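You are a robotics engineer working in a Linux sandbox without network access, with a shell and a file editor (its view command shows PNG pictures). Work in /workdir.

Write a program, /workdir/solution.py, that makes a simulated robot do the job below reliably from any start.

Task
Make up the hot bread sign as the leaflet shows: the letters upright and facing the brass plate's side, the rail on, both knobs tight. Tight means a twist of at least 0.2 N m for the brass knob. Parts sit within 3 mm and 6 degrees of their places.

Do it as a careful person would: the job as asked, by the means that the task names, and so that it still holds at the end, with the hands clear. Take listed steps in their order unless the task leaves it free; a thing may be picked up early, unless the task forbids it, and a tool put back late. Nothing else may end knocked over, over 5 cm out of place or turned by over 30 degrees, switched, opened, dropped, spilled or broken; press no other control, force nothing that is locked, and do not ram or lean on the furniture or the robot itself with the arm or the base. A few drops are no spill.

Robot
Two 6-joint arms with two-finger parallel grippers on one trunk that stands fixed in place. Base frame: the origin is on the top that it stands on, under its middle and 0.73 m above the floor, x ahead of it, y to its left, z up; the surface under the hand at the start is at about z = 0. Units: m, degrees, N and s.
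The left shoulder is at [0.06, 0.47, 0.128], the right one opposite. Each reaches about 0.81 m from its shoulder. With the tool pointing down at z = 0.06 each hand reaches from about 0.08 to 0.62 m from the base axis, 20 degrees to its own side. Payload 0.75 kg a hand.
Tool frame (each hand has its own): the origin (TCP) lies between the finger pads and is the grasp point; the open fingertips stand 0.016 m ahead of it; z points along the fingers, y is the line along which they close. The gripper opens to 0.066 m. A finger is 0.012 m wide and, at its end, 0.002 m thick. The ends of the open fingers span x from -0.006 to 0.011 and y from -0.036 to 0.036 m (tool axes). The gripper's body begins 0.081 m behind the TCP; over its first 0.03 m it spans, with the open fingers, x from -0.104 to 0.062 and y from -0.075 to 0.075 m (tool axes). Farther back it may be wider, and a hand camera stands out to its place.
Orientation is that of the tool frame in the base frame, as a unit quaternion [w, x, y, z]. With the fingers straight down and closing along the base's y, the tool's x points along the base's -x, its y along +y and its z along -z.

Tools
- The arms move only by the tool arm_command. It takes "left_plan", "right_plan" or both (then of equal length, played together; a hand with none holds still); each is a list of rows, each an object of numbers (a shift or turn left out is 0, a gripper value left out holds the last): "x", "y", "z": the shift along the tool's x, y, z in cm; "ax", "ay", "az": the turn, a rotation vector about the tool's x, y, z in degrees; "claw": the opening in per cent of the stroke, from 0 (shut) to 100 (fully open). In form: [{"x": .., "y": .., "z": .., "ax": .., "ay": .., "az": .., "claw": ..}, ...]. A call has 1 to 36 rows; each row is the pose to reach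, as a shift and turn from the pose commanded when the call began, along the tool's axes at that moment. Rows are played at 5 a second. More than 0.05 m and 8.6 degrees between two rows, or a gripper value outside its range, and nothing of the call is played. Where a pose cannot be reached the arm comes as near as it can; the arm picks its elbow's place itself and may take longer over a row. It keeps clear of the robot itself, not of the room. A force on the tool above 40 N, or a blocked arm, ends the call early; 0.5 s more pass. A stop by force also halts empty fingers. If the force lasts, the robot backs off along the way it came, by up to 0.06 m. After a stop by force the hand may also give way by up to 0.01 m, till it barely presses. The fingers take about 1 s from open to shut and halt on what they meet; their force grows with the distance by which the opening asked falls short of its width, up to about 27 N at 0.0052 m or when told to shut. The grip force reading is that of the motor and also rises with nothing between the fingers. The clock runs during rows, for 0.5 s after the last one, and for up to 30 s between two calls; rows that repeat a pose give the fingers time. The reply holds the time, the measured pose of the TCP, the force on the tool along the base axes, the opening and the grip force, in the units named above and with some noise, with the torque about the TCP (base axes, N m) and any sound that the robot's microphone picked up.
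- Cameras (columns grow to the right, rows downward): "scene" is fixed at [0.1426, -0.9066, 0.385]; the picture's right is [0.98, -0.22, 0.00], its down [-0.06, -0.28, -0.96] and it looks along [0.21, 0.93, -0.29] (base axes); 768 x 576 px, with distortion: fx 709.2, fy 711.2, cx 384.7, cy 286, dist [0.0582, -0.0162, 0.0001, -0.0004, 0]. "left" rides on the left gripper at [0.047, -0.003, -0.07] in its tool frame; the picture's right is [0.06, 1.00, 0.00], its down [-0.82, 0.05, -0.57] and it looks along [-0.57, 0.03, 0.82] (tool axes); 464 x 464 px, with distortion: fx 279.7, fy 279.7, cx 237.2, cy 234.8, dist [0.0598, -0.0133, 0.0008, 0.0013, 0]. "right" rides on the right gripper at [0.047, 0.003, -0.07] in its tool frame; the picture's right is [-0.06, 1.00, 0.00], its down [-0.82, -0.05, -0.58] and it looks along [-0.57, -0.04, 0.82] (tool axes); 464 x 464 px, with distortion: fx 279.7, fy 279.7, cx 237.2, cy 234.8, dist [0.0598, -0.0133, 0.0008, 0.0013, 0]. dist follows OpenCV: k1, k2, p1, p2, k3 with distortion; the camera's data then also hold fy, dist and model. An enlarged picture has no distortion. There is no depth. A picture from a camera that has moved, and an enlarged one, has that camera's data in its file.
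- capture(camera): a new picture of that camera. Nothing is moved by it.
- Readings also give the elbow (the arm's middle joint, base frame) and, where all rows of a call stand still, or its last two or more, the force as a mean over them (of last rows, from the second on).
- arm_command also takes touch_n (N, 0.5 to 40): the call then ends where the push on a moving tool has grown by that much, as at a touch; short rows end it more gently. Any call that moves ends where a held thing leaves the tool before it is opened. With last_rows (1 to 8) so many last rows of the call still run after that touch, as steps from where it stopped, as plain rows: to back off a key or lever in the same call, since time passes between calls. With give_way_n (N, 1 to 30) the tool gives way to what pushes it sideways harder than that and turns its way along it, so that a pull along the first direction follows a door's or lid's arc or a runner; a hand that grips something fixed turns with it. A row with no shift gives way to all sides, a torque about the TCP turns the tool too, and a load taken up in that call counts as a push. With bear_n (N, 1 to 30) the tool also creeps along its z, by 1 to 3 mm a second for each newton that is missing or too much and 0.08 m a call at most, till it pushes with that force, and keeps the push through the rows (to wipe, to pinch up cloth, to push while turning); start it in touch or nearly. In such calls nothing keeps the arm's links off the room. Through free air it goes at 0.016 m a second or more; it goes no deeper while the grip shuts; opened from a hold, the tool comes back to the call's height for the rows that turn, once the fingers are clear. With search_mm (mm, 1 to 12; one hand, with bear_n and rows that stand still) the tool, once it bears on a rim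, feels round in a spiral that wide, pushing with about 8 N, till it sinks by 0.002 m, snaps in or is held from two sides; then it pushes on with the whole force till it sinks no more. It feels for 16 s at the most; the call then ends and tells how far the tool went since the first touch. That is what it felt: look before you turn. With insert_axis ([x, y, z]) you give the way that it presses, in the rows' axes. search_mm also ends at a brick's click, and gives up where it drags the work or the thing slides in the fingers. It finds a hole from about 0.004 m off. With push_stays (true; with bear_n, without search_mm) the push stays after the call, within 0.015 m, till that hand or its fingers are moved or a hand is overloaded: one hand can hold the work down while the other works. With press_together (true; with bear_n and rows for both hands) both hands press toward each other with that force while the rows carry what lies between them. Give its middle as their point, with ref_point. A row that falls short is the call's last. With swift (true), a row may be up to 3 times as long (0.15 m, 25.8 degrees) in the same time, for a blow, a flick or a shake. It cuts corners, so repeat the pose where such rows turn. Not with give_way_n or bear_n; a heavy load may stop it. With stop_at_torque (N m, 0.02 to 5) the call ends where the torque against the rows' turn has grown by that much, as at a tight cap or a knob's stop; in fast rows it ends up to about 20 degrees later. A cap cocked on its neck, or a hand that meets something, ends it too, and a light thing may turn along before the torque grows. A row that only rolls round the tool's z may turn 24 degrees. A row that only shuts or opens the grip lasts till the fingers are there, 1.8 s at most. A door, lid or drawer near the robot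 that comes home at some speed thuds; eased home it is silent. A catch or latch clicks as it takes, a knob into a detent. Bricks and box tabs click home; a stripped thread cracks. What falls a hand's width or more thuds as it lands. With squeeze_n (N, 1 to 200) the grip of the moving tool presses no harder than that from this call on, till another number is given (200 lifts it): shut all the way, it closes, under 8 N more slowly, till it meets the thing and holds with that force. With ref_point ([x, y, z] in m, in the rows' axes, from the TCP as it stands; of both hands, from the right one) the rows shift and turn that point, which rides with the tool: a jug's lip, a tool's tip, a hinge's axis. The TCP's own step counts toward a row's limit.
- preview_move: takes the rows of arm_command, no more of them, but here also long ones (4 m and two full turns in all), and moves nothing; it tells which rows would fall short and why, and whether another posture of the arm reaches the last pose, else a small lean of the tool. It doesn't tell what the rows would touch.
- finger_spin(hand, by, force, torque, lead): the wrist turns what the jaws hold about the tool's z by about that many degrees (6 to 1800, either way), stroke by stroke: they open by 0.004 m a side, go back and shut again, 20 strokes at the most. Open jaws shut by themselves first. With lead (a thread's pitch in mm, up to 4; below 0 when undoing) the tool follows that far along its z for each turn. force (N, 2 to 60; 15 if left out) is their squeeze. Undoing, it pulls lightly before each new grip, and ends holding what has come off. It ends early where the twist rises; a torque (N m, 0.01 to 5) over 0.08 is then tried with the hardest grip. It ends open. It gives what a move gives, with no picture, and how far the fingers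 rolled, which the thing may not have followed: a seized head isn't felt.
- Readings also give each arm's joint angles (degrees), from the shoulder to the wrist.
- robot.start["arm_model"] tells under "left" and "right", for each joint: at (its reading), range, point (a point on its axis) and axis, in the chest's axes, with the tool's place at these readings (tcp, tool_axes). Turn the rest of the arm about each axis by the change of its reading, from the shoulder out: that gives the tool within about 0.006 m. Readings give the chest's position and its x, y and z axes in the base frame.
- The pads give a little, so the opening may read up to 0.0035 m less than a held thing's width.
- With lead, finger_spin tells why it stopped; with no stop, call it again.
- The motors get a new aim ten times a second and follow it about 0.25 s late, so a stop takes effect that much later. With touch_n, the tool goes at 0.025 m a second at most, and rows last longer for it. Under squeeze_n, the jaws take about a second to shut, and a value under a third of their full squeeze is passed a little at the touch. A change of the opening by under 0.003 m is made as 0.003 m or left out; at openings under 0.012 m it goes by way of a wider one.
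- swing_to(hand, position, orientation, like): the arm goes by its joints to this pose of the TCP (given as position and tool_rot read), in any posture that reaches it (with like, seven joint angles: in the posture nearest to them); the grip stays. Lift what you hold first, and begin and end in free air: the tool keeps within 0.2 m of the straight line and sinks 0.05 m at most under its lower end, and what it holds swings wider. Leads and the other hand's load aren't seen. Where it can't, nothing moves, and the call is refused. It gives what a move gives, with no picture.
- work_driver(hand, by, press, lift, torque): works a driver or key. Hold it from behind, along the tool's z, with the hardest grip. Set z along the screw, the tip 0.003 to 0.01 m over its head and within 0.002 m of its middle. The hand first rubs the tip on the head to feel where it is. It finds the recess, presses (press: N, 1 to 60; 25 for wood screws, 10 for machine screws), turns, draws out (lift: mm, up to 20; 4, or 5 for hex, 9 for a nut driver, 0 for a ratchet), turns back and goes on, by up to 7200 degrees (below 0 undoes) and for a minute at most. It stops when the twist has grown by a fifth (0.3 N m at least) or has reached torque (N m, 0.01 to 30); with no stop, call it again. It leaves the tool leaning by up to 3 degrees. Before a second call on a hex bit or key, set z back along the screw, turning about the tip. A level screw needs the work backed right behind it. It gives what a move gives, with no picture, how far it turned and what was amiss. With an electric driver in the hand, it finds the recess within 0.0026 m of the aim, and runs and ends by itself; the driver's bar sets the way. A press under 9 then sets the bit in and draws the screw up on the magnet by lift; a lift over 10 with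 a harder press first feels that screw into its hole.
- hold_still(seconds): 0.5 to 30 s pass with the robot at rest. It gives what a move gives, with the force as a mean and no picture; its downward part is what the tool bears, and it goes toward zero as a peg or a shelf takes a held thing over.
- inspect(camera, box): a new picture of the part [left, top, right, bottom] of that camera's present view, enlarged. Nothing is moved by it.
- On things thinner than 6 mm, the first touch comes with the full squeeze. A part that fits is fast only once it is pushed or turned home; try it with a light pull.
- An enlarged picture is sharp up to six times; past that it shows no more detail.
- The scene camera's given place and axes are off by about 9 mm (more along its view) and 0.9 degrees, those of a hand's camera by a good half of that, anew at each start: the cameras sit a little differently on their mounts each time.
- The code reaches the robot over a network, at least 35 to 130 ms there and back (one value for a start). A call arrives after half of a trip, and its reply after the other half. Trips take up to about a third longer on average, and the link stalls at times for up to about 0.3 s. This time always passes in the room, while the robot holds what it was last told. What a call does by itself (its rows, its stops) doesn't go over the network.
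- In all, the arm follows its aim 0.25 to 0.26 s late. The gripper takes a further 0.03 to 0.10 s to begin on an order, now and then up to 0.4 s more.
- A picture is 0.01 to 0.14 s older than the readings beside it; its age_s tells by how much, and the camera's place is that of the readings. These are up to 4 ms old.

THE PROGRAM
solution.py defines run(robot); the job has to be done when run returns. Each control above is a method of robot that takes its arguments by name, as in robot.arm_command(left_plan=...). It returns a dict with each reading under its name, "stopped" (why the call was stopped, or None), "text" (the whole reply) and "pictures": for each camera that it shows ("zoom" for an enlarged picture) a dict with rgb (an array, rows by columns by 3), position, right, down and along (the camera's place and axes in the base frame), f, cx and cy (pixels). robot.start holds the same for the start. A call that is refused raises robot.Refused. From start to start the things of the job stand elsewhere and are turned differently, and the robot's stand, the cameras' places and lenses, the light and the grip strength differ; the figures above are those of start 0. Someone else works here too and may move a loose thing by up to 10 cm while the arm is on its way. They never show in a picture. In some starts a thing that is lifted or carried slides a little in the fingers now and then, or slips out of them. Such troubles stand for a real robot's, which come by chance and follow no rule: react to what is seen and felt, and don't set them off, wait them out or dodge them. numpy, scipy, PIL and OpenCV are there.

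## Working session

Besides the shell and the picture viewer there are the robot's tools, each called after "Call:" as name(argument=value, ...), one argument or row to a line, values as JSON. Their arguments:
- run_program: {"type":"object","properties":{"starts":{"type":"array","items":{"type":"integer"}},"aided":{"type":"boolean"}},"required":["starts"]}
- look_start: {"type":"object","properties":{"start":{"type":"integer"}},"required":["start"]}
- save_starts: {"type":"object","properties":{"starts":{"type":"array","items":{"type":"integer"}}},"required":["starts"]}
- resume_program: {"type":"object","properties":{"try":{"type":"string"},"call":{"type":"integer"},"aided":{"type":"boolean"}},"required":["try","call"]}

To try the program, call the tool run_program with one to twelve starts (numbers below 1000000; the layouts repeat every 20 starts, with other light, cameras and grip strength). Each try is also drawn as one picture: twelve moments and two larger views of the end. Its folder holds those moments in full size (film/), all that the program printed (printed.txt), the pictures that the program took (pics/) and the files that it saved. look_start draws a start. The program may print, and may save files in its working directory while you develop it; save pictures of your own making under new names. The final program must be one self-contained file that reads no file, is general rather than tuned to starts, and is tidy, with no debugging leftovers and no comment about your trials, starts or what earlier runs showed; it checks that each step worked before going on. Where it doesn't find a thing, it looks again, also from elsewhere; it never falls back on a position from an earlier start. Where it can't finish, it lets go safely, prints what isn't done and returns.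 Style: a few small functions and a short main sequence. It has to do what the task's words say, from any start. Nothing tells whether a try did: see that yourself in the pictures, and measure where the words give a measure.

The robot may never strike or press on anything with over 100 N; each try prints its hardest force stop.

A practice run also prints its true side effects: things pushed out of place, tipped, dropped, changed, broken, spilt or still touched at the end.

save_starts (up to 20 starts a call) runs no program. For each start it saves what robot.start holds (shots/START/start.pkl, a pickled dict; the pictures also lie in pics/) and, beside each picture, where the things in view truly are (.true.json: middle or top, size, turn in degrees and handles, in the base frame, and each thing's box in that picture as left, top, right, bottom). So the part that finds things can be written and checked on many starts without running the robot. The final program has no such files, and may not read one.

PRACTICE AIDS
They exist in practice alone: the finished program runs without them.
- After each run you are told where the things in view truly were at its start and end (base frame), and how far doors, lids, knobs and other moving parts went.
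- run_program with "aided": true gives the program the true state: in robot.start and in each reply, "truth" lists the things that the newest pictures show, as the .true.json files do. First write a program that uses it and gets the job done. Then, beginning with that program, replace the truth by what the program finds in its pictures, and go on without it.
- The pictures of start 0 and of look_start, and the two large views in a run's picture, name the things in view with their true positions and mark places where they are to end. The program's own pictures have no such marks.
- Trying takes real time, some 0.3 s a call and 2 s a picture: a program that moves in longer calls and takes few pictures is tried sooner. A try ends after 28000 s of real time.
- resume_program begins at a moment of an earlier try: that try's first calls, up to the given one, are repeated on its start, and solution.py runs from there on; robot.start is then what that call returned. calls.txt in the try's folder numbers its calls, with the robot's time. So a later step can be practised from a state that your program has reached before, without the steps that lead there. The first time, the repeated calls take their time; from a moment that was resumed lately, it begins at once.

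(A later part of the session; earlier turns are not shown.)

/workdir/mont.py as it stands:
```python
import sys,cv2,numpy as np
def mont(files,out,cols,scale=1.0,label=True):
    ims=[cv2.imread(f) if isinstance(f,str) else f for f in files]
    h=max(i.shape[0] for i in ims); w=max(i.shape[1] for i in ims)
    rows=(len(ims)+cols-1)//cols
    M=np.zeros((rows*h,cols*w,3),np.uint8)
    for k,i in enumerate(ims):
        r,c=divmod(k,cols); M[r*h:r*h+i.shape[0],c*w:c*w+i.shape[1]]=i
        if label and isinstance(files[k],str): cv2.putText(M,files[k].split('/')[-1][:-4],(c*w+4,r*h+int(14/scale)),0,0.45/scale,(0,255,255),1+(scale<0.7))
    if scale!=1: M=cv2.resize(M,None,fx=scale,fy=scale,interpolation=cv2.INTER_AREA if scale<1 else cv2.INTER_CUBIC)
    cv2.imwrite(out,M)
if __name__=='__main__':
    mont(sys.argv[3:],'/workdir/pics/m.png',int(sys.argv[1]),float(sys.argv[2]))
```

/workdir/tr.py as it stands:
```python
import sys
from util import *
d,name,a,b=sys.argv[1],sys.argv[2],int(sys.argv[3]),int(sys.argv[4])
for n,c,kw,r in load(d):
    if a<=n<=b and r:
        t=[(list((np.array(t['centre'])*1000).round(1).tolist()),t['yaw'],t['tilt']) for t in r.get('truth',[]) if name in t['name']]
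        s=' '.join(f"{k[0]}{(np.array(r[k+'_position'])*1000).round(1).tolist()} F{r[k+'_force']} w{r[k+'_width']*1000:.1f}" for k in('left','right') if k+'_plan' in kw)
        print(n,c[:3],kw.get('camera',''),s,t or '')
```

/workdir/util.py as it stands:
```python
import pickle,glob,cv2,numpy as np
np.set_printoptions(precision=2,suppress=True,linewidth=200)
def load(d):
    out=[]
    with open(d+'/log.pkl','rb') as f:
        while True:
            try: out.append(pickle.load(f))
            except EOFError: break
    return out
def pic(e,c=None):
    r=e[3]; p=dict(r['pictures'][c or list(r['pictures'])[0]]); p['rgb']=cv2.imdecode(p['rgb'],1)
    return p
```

```bash
cd /workdir && cat > t152.py <<'E'
import util, numpy as np
for n,name,kw,r in util.load('runs/030_start152'):
    if n>34: break
    if name=='swing_to' and kw['hand']=='left' or 'left_plan' in kw:
        print(n,name,np.round(kw.get('like',[]),0),np.round(kw.get('position',[]),3),len(kw.get('left_plan',[])),r.get('left_position'),r.get('left_joint angles'),r.get('stopped'))
        if n in(1,): print(r['text'][:600])
E
python t152.py; python - <<'E'
import pickle
r=pickle.load(open('/workdir/runs/030_start152/log.pkl','rb'))[3]
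print([ (j['at'],j['range']) for j in r['arm_model']['left']['joints']] if 'joints' in r['arm_model']['left'] else r['arm_model']['left'])
E
python tr.py runs/030_start123 "letter o" 219 232; ls runs/030_start123/f22*
```

```text
1 swing_to [ 56.  38.   0.  36.   0. 107.  56.] [0.34 0.04 0.24] 0 [0.3478, 0.0376, 0.2306] [56.4, 52.7, 0.0, 3.2, 0.0, 125.1, 56.3] None
t: 1.3
left_position: [0.3478, 0.0376, 0.2306]
left_tool_rot: [-0.004, 0.0, 1.0, 0.008]
left_force: [10.2, -14.5, 13.5]
left_wrist_torque: [-0.36, -0.2, 0.0]
left_width: 0.066
left_grasp_force: 0.0
left_joint angles: [56.4, 52.7, 0.0, 3.2, 0.0, 125.1, 56.3]
left_elbow: [0.212, 0.241, 0.262]
right_position: [0.32, -0.338, 0.2779]
right_tool_rot: [-0.003, -0.001, 1.0, -0.004]
right_force: [1.4, 0.2, 2.6]
right_wrist_torque: [-0.15, 0.39, 0.0]
right_width: 0.066
right_grasp_force: 0.0
right_joint angles: [27.0, -11.8, 0.0, 93.4, -0.1, 99.0, 26.8]
right_elbow: [0.0571, -0.4711, 0.4342]
chest posit
5 arm_command [] [] 2 [0.3455, 0.0407, 0.2355] [56.4, 52.8, 0.0, 1.9, 0.0, 126.6, 56.3] None
6 swing_to [ 56.  36.   0.  36.  -0. 109.  56.] [0.34 0.05 0.25] 0 [0.3454, 0.0407, 0.2356] [56.4, 52.8, 0.0, 1.9, 0.0, 126.6, 56.3] None
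7 arm_command [] [] 4 [0.3452, 0.0409, 0.2347] [56.4, 52.8, 0.0, 2.0, 0.0, 126.6, 56.3] None
9 arm_command [] [] 4 [0.3453, 0.0408, 0.2342] [56.4, 52.8, 0.0, 2.1, 0.0, 126.5, 56.3] None
10 swing_to [ 56.  36.   0.  36.  -0. 110.  56.] [0.34 0.05 0.25] 0 [0.3439, 0.0429, 0.2472] [56.4, 50.9, 0.0, 3.2, 0.0, 126.1, 56.3] None
12 arm_command [] [] 2 [0.3431, 0.0442, 0.2532] [56.4, 50.9, 0.0, 1.9, -0.1, 126.6, 56.3] None
13 swing_to [ 56.  34.   0.  36.  -0. 110.  56.] [0.33 0.06 0.27] 0 [0.343, 0.0441, 0.2533] [56.4, 50.9, 0.0, 1.9, -0.1, 126.6, 56.3] None
14 arm_command [] [] 4 [0.3431, 0.0442, 0.2533] [56.4, 50.9, 0.0, 1.8, -0.1, 126.6, 56.3] None
16 arm_command [] [] 4 [0.3407, 0.0477, 0.2701] [56.5, 49.0, 0.0, 1.8, -0.2, 126.6, 56.3] None
17 swing_to [ 56.  32.   0.  36.  -0. 109.  56.] [0.33 0.06 0.29] 0 [0.3407, 0.0478, 0.2701] [56.5, 49.0, 0.0, 1.8, -0.2, 126.6, 56.3] None
21 arm_command [] [] 2 [0.3407, 0.0478, 0.2701] [56.5, 49.0, 0.0, 1.8, -0.2, 126.6, 56.3] None
22 swing_to [ 56.  32.   0.  36.  -0. 109.  56.] [0.33 0.06 0.29] 0 [0.3407, 0.0478, 0.2701] [56.5, 49.0, 0.0, 1.8, -0.2, 126.6, 56.3] None
23 arm_command [] [] 4 [0.3408, 0.0479, 0.2701] [56.4, 49.0, 0.0, 1.8, -0.2, 126.6, 56.3] None
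25 arm_command [] [] 4 [0.3378, 0.052, 0.2874] [56.5, 47.0, 0.0, 1.8, -0.3, 126.6, 56.3] None
26 swing_to [ 56.  30.   0.  36.  -0. 109.  56.] [0.33 0.07 0.3 ] 0 [0.3378, 0.0521, 0.2874] [56.5, 47.0, 0.0, 1.8, -0.2, 126.6, 56.3] None
30 arm_command [] [] 2 [0.3378, 0.0521, 0.2874] [56.5, 47.0, 0.0, 1.8, -0.2, 126.6, 56.3] None
31 swing_to [ 56.  30.   0.  36.  -0. 109.  56.] [0.33 0.07 0.3 ] 0 [0.3378, 0.0521, 0.2874] [56.5, 47.0, 0.0, 1.8, -0.2, 126.6, 56.3] None
32 arm_command [] [] 4 [0.3398, 0.0495, 0.2809] [56.5, 46.3, 0.0, 4.8, -0.3, 125.0, 56.3] None
34 arm_command [] [] 4 [0.3188, 0.08, 0.3074] [56.6, 26.6, 0.0, 36.2, -0.3, 113.3, 56.4] None
{'at': [56.36, 50.53, 0.0, 10.68, 0.12, 119.63, 56.3], 'range': [[-175.0, 175.0], [-104.0, 70.0], [0.0, 0.0], [2.0, 178.0], [-175.0, 175.0], [-105.0, 126.0], [-175.0, 175.0]], 'point': [[0.06, 0.47, -0.048], [0.06, 0.47, 0.0], [0.06, 0.47, 0.0], [0.2093, 0.2457, 0.1448], [0.3063, 0.0997, 0.2411], [0.3549, 0.0268, 0.2893], [0.3539, 0.028, 0.1845]], 'axis': [[0.0, 0.0, -1.0], [0.8326, 0.5539, 0.0], [0.0, 0.0, 0.0], [0.8326, 0.5539, 0.0], [-0.4854, 0.7296, -0.4817], [0.8331, 0.5531, -0.0018], [0.0096, -0.0112, 0.9999]], 'slides': [False, False, False, False, False, False, False], 'tcp': [0.353, 0.029, 0.0895], 'tool_axes': [[-1.0, 0.0013, 0.0088], [0.0014, 0.9999, 0.0112], [-0.0088, 0.0112, -0.9999]]}
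219 arm  r[139.6, 6.3, 195.1] F[-3.5, -21.7, -8.1] w8.2 [([147.0, -1.0, 174.0], -90.0, 0)]
220 swi   [([147.0, 0.0, 174.0], -90.0, 0)]
221 arm  r[140.2, 9.5, 107.8] F[-0.4, 3.9, 6.1] w8.2 [([148.0, 2.0, 87.0], -91.0, 0)]
222 cap right  [([148.0, 2.0, 86.0], -91.0, 0)]
223 arm  r[138.3, 8.3, 64.0] F[1.7, 4.3, 6.2] w8.2 [([146.0, 1.0, 43.0], -90.0, 0)]
224 cap right  [([146.0, 1.0, 43.0], -90.0, 0)]
225 arm  r[139.6, 8.1, 53.2] F[-0.1, 4.1, 7.4] w8.2 [([148.0, 0.0, 32.0], -90.0, 0)]
226 arm  r[139.1, 9.2, 50.1] F[-0.4, -8.0, 7.8] w8.2 [([147.0, 1.0, 29.0], -90.0, 0)]
227 arm  r[139.1, 8.9, 48.0] F[-0.2, -2.4, -3.7] w26.2 [([141.0, 1.0, 29.0], -91.0, 13)]
228 arm  r[138.8, 8.6, 88.5] F[0.7, -1.7, -8.5] w26.2 [([119.0, 1.0, 8.0], -90.0, 88)]
229 cap right  [([120.0, 1.0, 8.0], -90.0, 85)]
230 arm  l[273.6, 489.8, 299.2] F[-1.1, 1.1, -2.5] w35.9 [([118.0, 1.0, 5.0], -90.0, 90)]
231 arm  r[138.9, 8.4, 88.7] F[0.8, 10.8, 0.7] w36.1 [([118.0, 1.0, 5.0], -90.0, 90)]
232 arm  l[273.9, 488.8, 348.1] F[-9.3, 0.7, -12.6] w35.9 r[138.3, 9.1, 139.1] F[0.7, -0.6, -8.9] w36.1 [([118.0, 1.0, 5.0], -90.0, 90)]
runs/030_start123/f222.jpg
runs/030_start123/f224.jpg
runs/030_start123/f229.jpg
```

```bash
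cd /workdir && awk '$1>=640 && $1<=770' runs/030_start152/dev.txt | cut -c1-200 | grep -v settle
```

```text
640 l sees base 0.99/142 d[0.1 0. -0.1] [-0. 0. -0.] -> [277.9 -6.1 0.1] [-0. -0. -89.2]
641 r sees base 1.00/143 d[-0. 0. -0.] [0. -0. -0.] -> [277.9 -6.1 0.1] [-0. -0. -89.2]
644 l sees base 0.98/142 d[-0.4 0.4 0. ] [0. 0. 0.] -> [278.2 -5.9 0.1] [-0. -0. -89.3]
645 r sees base 1.00/140 d[-0. -0.5 -0. ] [-0. 0. 0.] -> [278. -5.9 0.1] [-0. -0. -89.3]
651 PUSH [(array([-0.09, 0.3 , -1.34]), [1.1, -2.9, 6.1]), (array([-0.68, 0.12, -0.46]), [2.8, 1.4, 7.5])]
652 PUSH [(array([-0.04, -0.54, 1.74]), [2.5, -5.7, 17.7]), (array([-0.77, -1. , 1.5 ]), [0.7, 2.0, 11.7])]
652 let go at [0. 0.4 69.7] [-0. -0. 180.] [(0.0254, [2.5, -5.7, 17.7]), (0.0254, [0.7, 2.0, 11.7])]
655 l MISSES rail 0.51/182 0.53/182 -> [0. 0. 70.] [0. 0. 180.]
655 TROUBLE the rail is no longer where it was
663 l sees rail 0.86/180 d[-0.4 -1.4 -0.3] [-0.2 0.1 -0. ] -> [0. 0.1 69.9] [-0.1 0. 180. ]
666 recognise base 1 True 0.59/359 [280. -12. 0.] [0. 0. -90.]
671 recognise base 2 True 0.59/359 0.68/328 [282.6 -8.2 -0. ] [-0. 0. -89.6]
671 ROUTE knob from [497.9 -265.7 -0. ] [0. -0. -0.3] stops 0 to [284.1 -200.2 90.9] [0. -0. 60.4] {'right': '[1.5 -2.6 18. ] [180. 0. 120.]'} 0.2
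674 r sees knob 1.00/62 d[-0.3 -0.5 -0.3] [-0.1 0. -1. ] -> [497.8 -265.8 -0. ] [-0. -0. -1.3]
676 r MISSES knob -0.00/74 0.00/74 -> [497.8 -265.8 -0. ] [-0. -0. -1.3]
676 TROUBLE the knob is no longer where it was
685 recognise base 1 True 0.64/356 [280. -12. 0.] [0. 0. -90.]
690 recognise base 2 True 0.63/356 0.66/311 [282.3 -18.5 -0. ] [-0. -0. -89.8]
693 recognise knob 1 True 1.00/62 [548. -212. 0.] [0. 0. 0.]
696 recognise knob 2 True 1.00/62 1.00/62 [556.6 -211.1 2.8] [35.6 -15.3 -61.3]
699 r MISSES base 0.00/0 -> [282.3 -18.5 -0. ] [-0. -0. -89.8]
703 r MISSES base 0.00/0 -> [282.3 -18.5 -0. ] [-0. -0. -89.8]
704 recognise knob 2 True 0.82/90 0.86/90 [547.6 -212.2 -0.5] [0.5 -0.2 -162.4]
704 ROUTE knob from [547.6 -212.2 -0.5] [0.5 -0.2 -162.4] stops 1 to [150. 0. 0.] [0. 0. -120.] {'right': '[1.2 2.1 20.6] [-180. -20. -120.]'} 16.3
707 r sees knob 1.00/62 d[0.1 -0.2 0.9] [0.6 0.3 2.1] -> [547.6 -212.2 0.2] [1.1 0.1 -160.3]
709 r sees knob 1.00/48 d[0.2 0.2 -1. ] [0. -0.1 0.4] -> [547.6 -212.3 -0.5] [1.2 -0. -159.9]
714 r sees knob 0.91/47 d[-0.3 0.2 -0.3] [-0. 0.1 -0. ] -> [-5.1 0.4 20.8] [-162.5 9.7 -118.5]
719 r sees base 1.00/21 d[0.1 -1.6 -0.6] [-0.1 0. -0.1] -> [281.4 -18.5 -0. ] [-0. -0. -89.8]
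719 r sees knob 0.94/47 d[0. 0. -0.1] [-0.1 0. -0. ] -> [-5.1 0.4 20.9] [-162.6 9.7 -118.5]
721 r MISSES base 0.00/0 -> [281.4 -18.5 -0. ] [-0. -0. -89.8]
721 r sees knob 0.96/47 d[-0. 0. -0.] [-0. 0.1 -0. ] -> [-5.2 0.4 20.9] [-162.6 9.6 -118.5]
723 PUSH [(array([-0.52, 0.43, 1.27]), [-1.0, -5.7, 7.2])]
723 let go at [-19.2 -130.7 -0.7] [-0. 0.1 -30.3] [(0.0251, [-1.0, -5.7, 7.2])]
726 r sees knob 1.00/48 d[-0.6 -0.3 -0.5] [0. 0. 0.1] -> [150. 0.5 -0. ] [0. -0. -119.9]
726 ROUTE knob from [150. 0.5 -0. ] [0. -0. -119.9] stops 0 to [282.3 -210.5 91. ] [-0. -0. -89.8] {'right': '[-1.5 2.6 18. ] [180. 0. -60.]'} 0.3
730 r sees knob 1.00/62 d[0.2 0.4 -0.1] [0.1 -0. -0. ] -> [150.1 0.4 -0. ] [0. 0. -119.9]
732 r sees knob 0.87/74 d[0.5 -0.3 -0.4] [0. 0. -0.] -> [149.9 0.3 -0. ] [0. 0. -119.9]
740 r sees knob 0.98/45 d[-0.1 0.2 0.4] [0.4 0.2 0. ] -> [2.3 -0. 17.5] [-179.6 -0.2 -60. ]
745 r MISSES base 0.25/73 0.73/73 -> [281.5 -18.5 -0. ] [-0. -0. -89.8]
745 TROUBLE the base is no longer where it was
750 recognise base 1 False 0.72/201 [280. -144. 0.] [0. 0. -90.]
750 recognise base 1 True 0.83/189 [280. -8. 0.] [0. 0. -90.]
755 recognise base 2 False 0.71/231 0.45/340 [280. -8. 0.] [0. 0. -90.]
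755 recognise base 2 True 0.58/332 0.69/245 [281.7 -6. -0. ] [-0. -0. -89.8]
759 r MISSES base 0.51/63 0.65/63 -> [281.7 -6. -0. ] [-0. -0. -89.8]
759 r sees knob 1.00/45 d[-0. 0. 0.] [0.1 -0.1 0. ] -> [2.3 -0. 17.4] [-179.6 -0.1 -60. ]
761 r MISSES base 0.46/64 0.40/64 -> [281.7 -6. -0. ] [-0. -0. -89.8]
761 r sees knob 0.96/45 d[0. 0. -0.] [0. -0.1 0. ] -> [2.3 -0.1 17.5] [-179.5 -0. -60. ]
763 PUSH [(array([0.23, -0.05, 1.86]), [-0.2, 0.7, 7.4])]
763 let go at [-6.2 -86.8 -0.1] [0. -0.1 -30.3] [(0.0248, [-0.2, 0.7, 7.4])]
766 r sees knob 0.85/74 d[-0.1 -0.4 -0.3] [0. 0. 0.3] -> [194.8 0.2 -0. ] [0. 0. -119.7]
```

```bash
cd /workdir && awk '$1>=975 && $1<=1150' runs/030_start152/dev.txt | cut -c1-200 | grep -v settle; python tr.py runs/030_start152 knob 1005 1045 | cut -c1-200
```

```text
979 twists False [10, 1, 9, 4, 12, 9, 8, 1, 7, 4, 9, 2, 5, 3] 0.0248
983 r sees knob 0.91/78 d[0.1 -0.2 -0.4] [0. 0.1 -0. ] -> [192. 0. 85.8] [0. 0.1 -61. ]
992 twists True [21, 7, 32] 0.0245
994 r sees knob 0.92/78 d[0.2 0.1 0.1] [-0. 0.1 -0. ] -> [192. 0. 85.6] [-0. 0.1 -97.9]
1000 twists True [33, 18, 29] 0.0242
1003 r sees knob 0.76/76 0.76/76 d[0.1 -0. -0.1] [-0. 0. -0.] -> [192. 0. 85.6] [-0. 0.1 -97.9]
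1003 ROUTE knob from [356.3 268.5 -0. ] [0. -0. 8.4] stops 0 to [276.7 185.8 91.1] [0. 0. -59.6] {'left': '[3. 0. 18.] [180. 0. 180.]'} 0.3
1009 l sees knob 0.95/62 d[1.1 1.9 -0.4] [0.1 -0.1 -1.5] -> [356.6 269.5 -0. ] [0. -0. 6.9]
1011 l sees knob 0.83/76 0.84/76 d[0.8 0.4 -0.7] [-0. 0. 0.2] -> [357. 269.8 -0. ] [0. -0. 7.2]
1016 l sees knob 1.00/45 d[0.3 0.2 -0. ] [0.1 -0.1 -0. ] -> [2.8 0.2 18.1] [-179.9 0.1 -180. ]
1021 l sees base 0.73/73 0.79/74 d[2.7 -1.4 0.7] [-0. -0.2 0.1] -> [277.3 -7.1 0.1] [0. 0. -89.4]
1022 l sees base 0.75/71 0.75/71 d[0.1 -0.1 -0. ] [-0. 0. -0.] -> [277.3 -7.2 0.1] [0. 0. -89.5]
1022 l sees knob 0.86/45 d[-0.7 -0.1 -0.2] [-0.3 1.6 -0. ] -> [3.5 0. 18.3] [179.7 -1.5 -180. ]
1025 l sees base 0.82/69 0.82/69 d[0.2 -0. -0. ] [0. 0. -0.] -> [277.2 -7.4 0.1] [0. 0. -89.5]
1025 l sees knob 0.84/45 0.84/45 d[-0.1 -0.2 0.1] [-0.4 0.2 0. ] -> [3.6 -0.1 18.2] [179.4 -1.7 -180. ]
1027 PUSH [(array([2.97, -0.24, 3.47]), [3.9, -6.7, 13.1])]
1031 l sees base 0.80/68 0.82/67 d[-0. 0.1 -0.1] [0. 0. -0.] -> [277.3 -7.4 0.1] [0. 0. -89.5]
1031 l MISSES knob 0.38/45 0.67/58 -> [3.6 -0.1 18.2] [179.4 -1.7 -180. ]
1037 PUSH [(array([-0.05, 0.44, 0.53]), [0.7, 0.6, 8.6])]
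1038 PUSH [(array([0.23, 0.57, 2.33]), [2.7, -1.5, 16.1])]
1038 let go at [-192.2 0.6 91.3] [-0.1 -0.4 30.1] [(0.0248, [2.7, -1.5, 16.1])]
1041 l MISSES knob 0.09/74 0.19/33 -> [-192. 0. 91.] [0. 0. 30.]
1041 TROUBLE the knob is no longer where it was
1049 recognise base 1 True 0.59/350 [280. -8. 0.] [0. 0. -90.]
1054 recognise base 2 True 0.60/351 0.79/286 [281.6 -5.7 -0. ] [-0. 0. -89.9]
1059 l MISSES knob 0.11/78 0.28/78 -> [-192. 0. 91.] [0. 0. 30.]
1062 l MISSES knob 0.25/62 0.32/62 -> [-192. 0. 91.] [0. 0. 30.]
1065 l MISSES knob 0.18/62 0.19/62 -> [-192. 0. 91.] [0. 0. 30.]
1068 recognise knob 1 False 0.00/0 [304. 360. 0.] [0. 0. 0.]
1068 recognise knob 1 False 0.38/104 [281.2 186.3 91. ] [-0. 0. -59.9]
1071 recognise knob 1 False 0.00/0 [324. 200. 0.] [0. 0. 0.]
1071 recognise knob 1 False 0.46/99 [281.2 186.3 91. ] [-0. 0. -59.9]
1074 recognise knob 1 True 0.68/104 [696. 888. 0.] [0. 0. 0.]
1077 recognise knob 2 False 0.67/106 0.71/104 [696. 888. 0.] [0. 0. 0.]
1077 recognise knob 2 False 0.69/121 0.60/105 [696. 880. 0.] [0. 0. 0.]
1077 recognise knob 2 False 0.11/78 0.00/0 [564. 888. 0.] [0. 0. 0.]
1077 recognise knob 2 False 0.46/88 0.52/81 [704. 696. 0.] [0. 0. 0.]
1077 recognise knob 1 False 0.44/37 [281.2 186.3 91. ] [-0. 0. -59.9]
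1080 recognise knob 1 False 0.00/0 [281.2 186.3 91. ] [-0. 0. -59.9]
1083 recognise knob 1 False 0.00/0 [281.2 186.3 91. ] [-0. 0. -59.9]
1088 recognise knob 1 False 0.00/0 [281.2 186.3 91. ] [-0. 0. -59.9]
1091 recognise knob 1 False 0.00/0 [281.2 186.3 91. ] [-0. 0. -59.9]
1094 recognise knob 1 False 0.00/0 [281.2 186.3 91. ] [-0. 0. -59.9]
1097 recognise knob 1 False 0.00/0 [281.2 186.3 91. ] [-0. 0. -59.9]
1102 recognise knob 1 False 0.00/0 [292. 172. 0.] [0. 0. 0.]
1102 recognise knob 1 False 0.00/0 [324. 128. 0.] [0. 0. 0.]
1102 recognise knob 1 False 0.49/95 [281.2 186.3 91. ] [-0. 0. -59.9]
1105 recognise knob 1 False 0.61/21 [281.2 186.3 91. ] [-0. 0. -59.9]
1108 recognise knob 1 False 0.00/0 [264. 152. 0.] [0. 0. 0.]
1108 recognise knob 1 False 0.53/87 [281.2 186.3 91. ] [-0. 0. -59.9]
1111 recognise knob 1 False 0.42/60 [281.2 186.3 91. ] [-0. 0. -59.9]
1114 recognise knob 1 False 0.61/106 [696. 888. 0.] [0. 0. 0.]
1114 recognise knob 1 False 0.42/67 [281.2 186.3 91. ] [-0. 0. -59.9]
1117 recognise knob 1 False 0.00/0 [340. 192. 0.] [0. 0. 0.]
1117 recognise knob 1 False 0.00/0 [296. 188. 0.] [0. 0. 0.]
1117 recognise knob 1 False 0.52/81 [281.2 186.3 91. ] [-0. 0. -59.9]
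1120 recognise knob 1 True 0.64/93 [696. 888. 0.] [0. 0. 0.]
1123 recognise knob 2 False 0.50/106 0.79/104 [696. 888. 0.] [0. 0. 0.]
1123 recognise knob 2 False 0.80/104 0.61/107 [696. 880. 0.] [0. 0. 0.]
1123 recognise knob 2 False 0.13/80 0.16/87 [564. 888. 0.] [0. 0. 0.]
1123 recognise knob 2 False 0.48/85 0.56/89 [704. 696. 0.] [0. 0. 0.]
1123 recognise knob 1 False 0.00/0 [281.2 186.3 91. ] [-0. 0. -59.9]
1126 recognise knob 1 False 0.00/0 [281.2 186.3 91. ] [-0. 0. -59.9]
1131 recognise knob 1 True 1.00/37 [328. 344. 0.] [0. 0. 0.]
1136 recognise knob 2 False 0.83/40 0.86/21 [328. 344. 0.] [0. 0. 0.]
1136 recognise knob 1 False 0.00/0 [292. -184. 0.] [0. 0. 0.]
1136 recognise knob 1 True 0.64/106 [281.2 186.3 91. ] [-0. 0. -59.9]
1139 recognise knob 2 False 0.69/76 0.41/80 [281.2 186.3 91. ] [-0. 0. -59.9]
1144 recognise knob 1 True 0.72/117 [696. 888. 0.] [0. 0. 0.]
1149 recognise knob 2 True 0.77/92 0.75/105 [711.9 913.1 13.8] [121. -7. -25.2]
1149 TROUBLE cannot tell how the knob lies
1005 arm  r[258.6, -497.3, 300.0] F[1.3, 0.7, -9.6] w38.1 [([357.0, 268.0, 13.0], -25.0, 0), ([277.0, -200.0, 98.0], 58.0, 0)]
1006 swi   [([357.0, 268.0, 13.0], -25.0, 0), ([277.0, -200.0, 98.0], 58.0, 0)]
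1007 arm  l[363.9, 265.0, 192.0] F[-10.1, 7.9, -4.9] w38.4 [([357.0, 268.0, 13.0], -25.0, 0), ([277.0, -200.0, 98.0], 58.0, 0)]
1008 swi   [([357.0, 268.0, 13.0], -25.0, 0), ([277.0, -200.0, 98.0], 58.0, 0)]
1009 cap left  [([357.0, 268.0, 13.0], -25.0, 0), ([277.0, -200.0, 98.0], 58.0, 0)]
1010 arm  l[361.9, 264.6, 51.8] F[3.7, -0.9, 6.0] w38.4 [([357.0, 268.0, 13.0], -25.0, 0), ([277.0, -200.0, 98.0], 58.0, 0)]
1011 cap left  [([357.0, 268.0, 13.0], -25.0, 0), ([277.0, -200.0, 98.0], 58.0, 0)]
1012 arm  l[360.0, 264.9, 15.6] F[2.7, -3.6, 10.8] w38.4 [([357.0, 268.0, 13.0], -25.0, 0), ([277.0, -200.0, 98.0], 58.0, 0)]
1013 arm  l[360.5, 264.9, 15.6] F[-14.5, 8.2, 3.4] w38.4 [([357.0, 268.0, 13.0], -25.0, 0), ([277.0, -200.0, 98.0], 58.0, 0)]
1014 arm  l[360.6, 264.9, 15.3] F[2.7, -3.4, 0.1] w24.8 [([356.0, 268.0, 13.0], -25.0, 0), ([277.0, -200.0, 98.0], 58.0, 0)]
1015 arm  l[361.7, 266.9, 85.2] F[0.2, 1.0, -10.3] w24.8 [([356.0, 269.0, 83.0], -25.0, 0), ([277.0, -200.0, 98.0], 58.0, 0)]
1016 cap left  [([356.0, 269.0, 83.0], -25.0, 0), ([277.0, -200.0, 98.0], 58.0, 0)]
1017 arm  l[361.8, 267.3, 147.6] F[-0.3, -0.4, -9.4] w24.8 [([356.0, 269.0, 145.0], -25.0, 0), ([277.0, -200.0, 98.0], 58.0, 0)]
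1018 arm  l[281.6, 175.1, 145.7] F[0.2, -0.2, 3.1] w24.8 [([277.0, 183.0, 143.0], -91.0, 0), ([277.0, -200.0, 98.0], 58.0, 0)]
1019 swi   [([277.0, 183.0, 143.0], -91.0, 0), ([277.0, -200.0, 98.0], 58.0, 0)]
1020 arm  l[280.4, 176.4, 138.0] F[1.2, -2.3, 6.8] w24.8 [([276.0, 185.0, 136.0], -91.0, 0), ([277.0, -200.0, 98.0], 58.0, 0)]
1021 cap left  [([276.0, 185.0, 136.0], -91.0, 0), ([277.0, -200.0, 98.0], 58.0, 0)]
1022 cap left  [([276.0, 185.0, 135.0], -91.0, 0), ([277.0, -200.0, 98.0], 58.0, 0)]
1023 arm  l[276.6, 174.4, 118.5] F[2.7, -1.1, 5.8] w24.8 [([273.0, 183.0, 116.0], -91.0, 1), ([277.0, -200.0, 98.0], 58.0, 0)]
1024 arm  l[278.5, 172.8, 118.8] F[-7.1, 11.5, -4.3] w24.8 [([275.0, 181.0, 116.0], -91.0, 2), ([277.0, -200.0, 98.0], 58.0, 0)]
1025 cap left  [([275.0, 181.0, 116.0], -91.0, 2), ([277.0, -200.0, 98.0], 58.0, 0)]
1026 arm  l[277.5, 172.9, 114.9] F[4.4, -4.2, 4.1] w24.8 [([274.0, 182.0, 112.0], -91.0, 2), ([277.0, -200.0, 98.0], 58.0, 0)]
1027 arm  l[278.7, 170.8, 110.6] F[3.9, -6.7, 13.1] w24.8 [([276.0, 178.0, 108.0], -94.0, 16), ([277.0, -200.0, 98.0], 58.0, 0)]
1028 arm  l[280.1, 170.2, 118.5] F[-0.5, -0.4, -9.2] w24.8 [([277.0, 178.0, 116.0], -94.0, 17), ([277.0, -200.0, 98.0], 58.0, 0)]
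1029 arm  l[278.8, 172.5, 119.0] F[9.8, -12.3, -2.1] w24.8 [([276.0, 180.0, 116.0], -94.0, 17), ([277.0, -200.0, 98.0], 58.0, 0)]
1030 arm  l[278.0, 172.2, 118.7] F[7.0, -12.0, -0.5] w24.8 [([275.0, 180.0, 116.0], -94.0, 17), ([277.0, -200.0, 98.0], 58.0, 0)]
1031 cap left  [([275.0, 180.0, 116.0], -94.0, 17), ([277.0, -200.0, 98.0], 58.0, 0)]
1032 arm  l[279.1, 172.8, 114.2] F[0.2, -1.5, 5.3] w24.8 [([276.0, 180.0, 112.0], -94.0, 18), ([277.0, -200.0, 98.0], 58.0, 0)]
1033 arm  l[278.9, 172.7, 112.8] F[7.6, -10.4, -2.4] w24.8 [([276.0, 180.0, 110.0], -94.0, 18), ([277.0, -200.0, 98.0], 58.0, 0)]
1034 arm  l[277.0, 173.8, 113.7] F[9.2, -12.5, -1.9] w24.8 [([274.0, 181.0, 111.0], -94.0, 18), ([277.0, -200.0, 98.0], 58.0, 0)]
1035 arm  l[278.8, 173.0, 115.4] F[-2.1, 2.1, -5.8] w24.8 [([276.0, 180.0, 113.0], -94.0, 17), ([277.0, -200.0, 98.0], 58.0, 0)]
1036 arm  l[277.8, 174.0, 112.5] F[7.4, -9.7, 1.0] w24.8 [([275.0, 181.0, 110.0], -94.0, 17), ([277.0, -200.0, 98.0], 58.0, 0)]
1037 arm  l[278.1, 173.7, 107.6] F[0.7, 0.6, 8.6] w24.8 [([275.0, 181.0, 105.0], -94.0, 17), ([277.0, -200.0, 98.0], 58.0, 0)]
1038 arm  l[278.3, 173.6, 107.4] F[2.7, -1.5, 16.1] w24.8 [([276.0, 181.0, 105.0], -94.0, 17), ([277.0, -200.0, 98.0], 59.0, 0)]
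1039 arm  l[277.8, 173.0, 106.1] F[-3.2, 4.1, -5.2] w37.8 [([409.0, 266.0, 13.0], 71.0, 88), ([277.0, -200.0, 98.0], 59.0, 0)]
1040 arm  l[278.0, 173.1, 146.4] F[-0.2, 0.7, -8.7] w37.8 [([550.0, 553.0, 13.0], -118.0, 90), ([277.0, -200.0, 98.0], 59.0, 0)]
1041 cap left  [([556.0, 564.0, 13.0], 62.0, 90), ([277.0, -200.0, 98.0], 59.0, 0)]
1042 arm  l[278.7, 173.2, 147.9] F[-1.3, 0.6, -1.3] w47.7 [([689.0, 863.0, 13.0], 69.0, 90), ([277.0, -200.0, 98.0], 59.0, 0)]
1043 arm  r[258.3, -497.7, 300.2] F[0.9, 0.1, -0.6] w48.0 [([701.0, 894.0, 13.0], -111.0, 90), ([277.0, -200.0, 98.0], 59.0, 0)]
1044 arm  l[278.0, 174.9, 198.6] F[-0.8, -0.3, -8.9] w47.7 r[258.5, -496.9, 349.3] F[-8.9, 0.6, -12.9] w48.0 [([701.0, 894.0, 13.0], -111.0, 90), ([277.0, -200.0, 98.0], 59.0, 0)]
1045 arm  r[255.8, -498.4, 299.7] F[10.0, 0.8, 9.5] w48.0 [([701.0, 894.0, 13.0], -111.0, 90), ([277.0, -200.0, 98.0], 59.0, 0)]
```

```bash
cd /workdir && export OMP_NUM_THREADS=1 && grep -h "MISSES" runs/030_*/dev.txt | awk '{print $4, $5}' | awk '{k=$1; if ($2 ~ /\/0$/) k=k" none"; c[k]++} END {for (k in c) print k, c[k]}'; grep -H "MISSES rail" runs/030_*/dev.txt | cut -c1-150; ls runs/030_start105/f54* runs/030_start115/f54* runs/030_start152/f6[5-9]*; python mont.py 2 0.8 runs/030_start152/f655.jpg runs/030_start115/f548.jpg runs/030_start152/f690.jpg runs/030_start152/f685.jpg
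```

```text
base 10
rail 4
knob 7
tile 1
base none 19
runs/030_start105/dev.txt:98 r MISSES rail 0.50/254 0.63/254 -> [415.1 15.1 18.1] [-0. 0. 84.2]
runs/030_start105/dev.txt:537 r MISSES rail 0.58/257 0.64/258 -> [415.1 15.1 18.1] [-0. 0. 84.2]
runs/030_start115/dev.txt:548 l MISSES rail 0.34/244 0.66/244 -> [432.6 -30.2 0.1] [-0. 0. 90.8]
runs/030_start152/dev.txt:655 l MISSES rail 0.51/182 0.53/182 -> [0. 0. 70.] [0. 0. 180.]
runs/030_start105/f542.jpg
runs/030_start105/f548.jpg
runs/030_start115/f542.jpg
runs/030_start115/f548.jpg
runs/030_start152/f655.jpg
runs/030_start152/f663.jpg
runs/030_start152/f666.jpg
runs/030_start152/f671.jpg
runs/030_start152/f674.jpg
runs/030_start152/f676.jpg
runs/030_start152/f685.jpg
runs/030_start152/f690.jpg
runs/030_start152/f693.jpg
runs/030_start152/f696.jpg
runs/030_start152/f699.jpg
```

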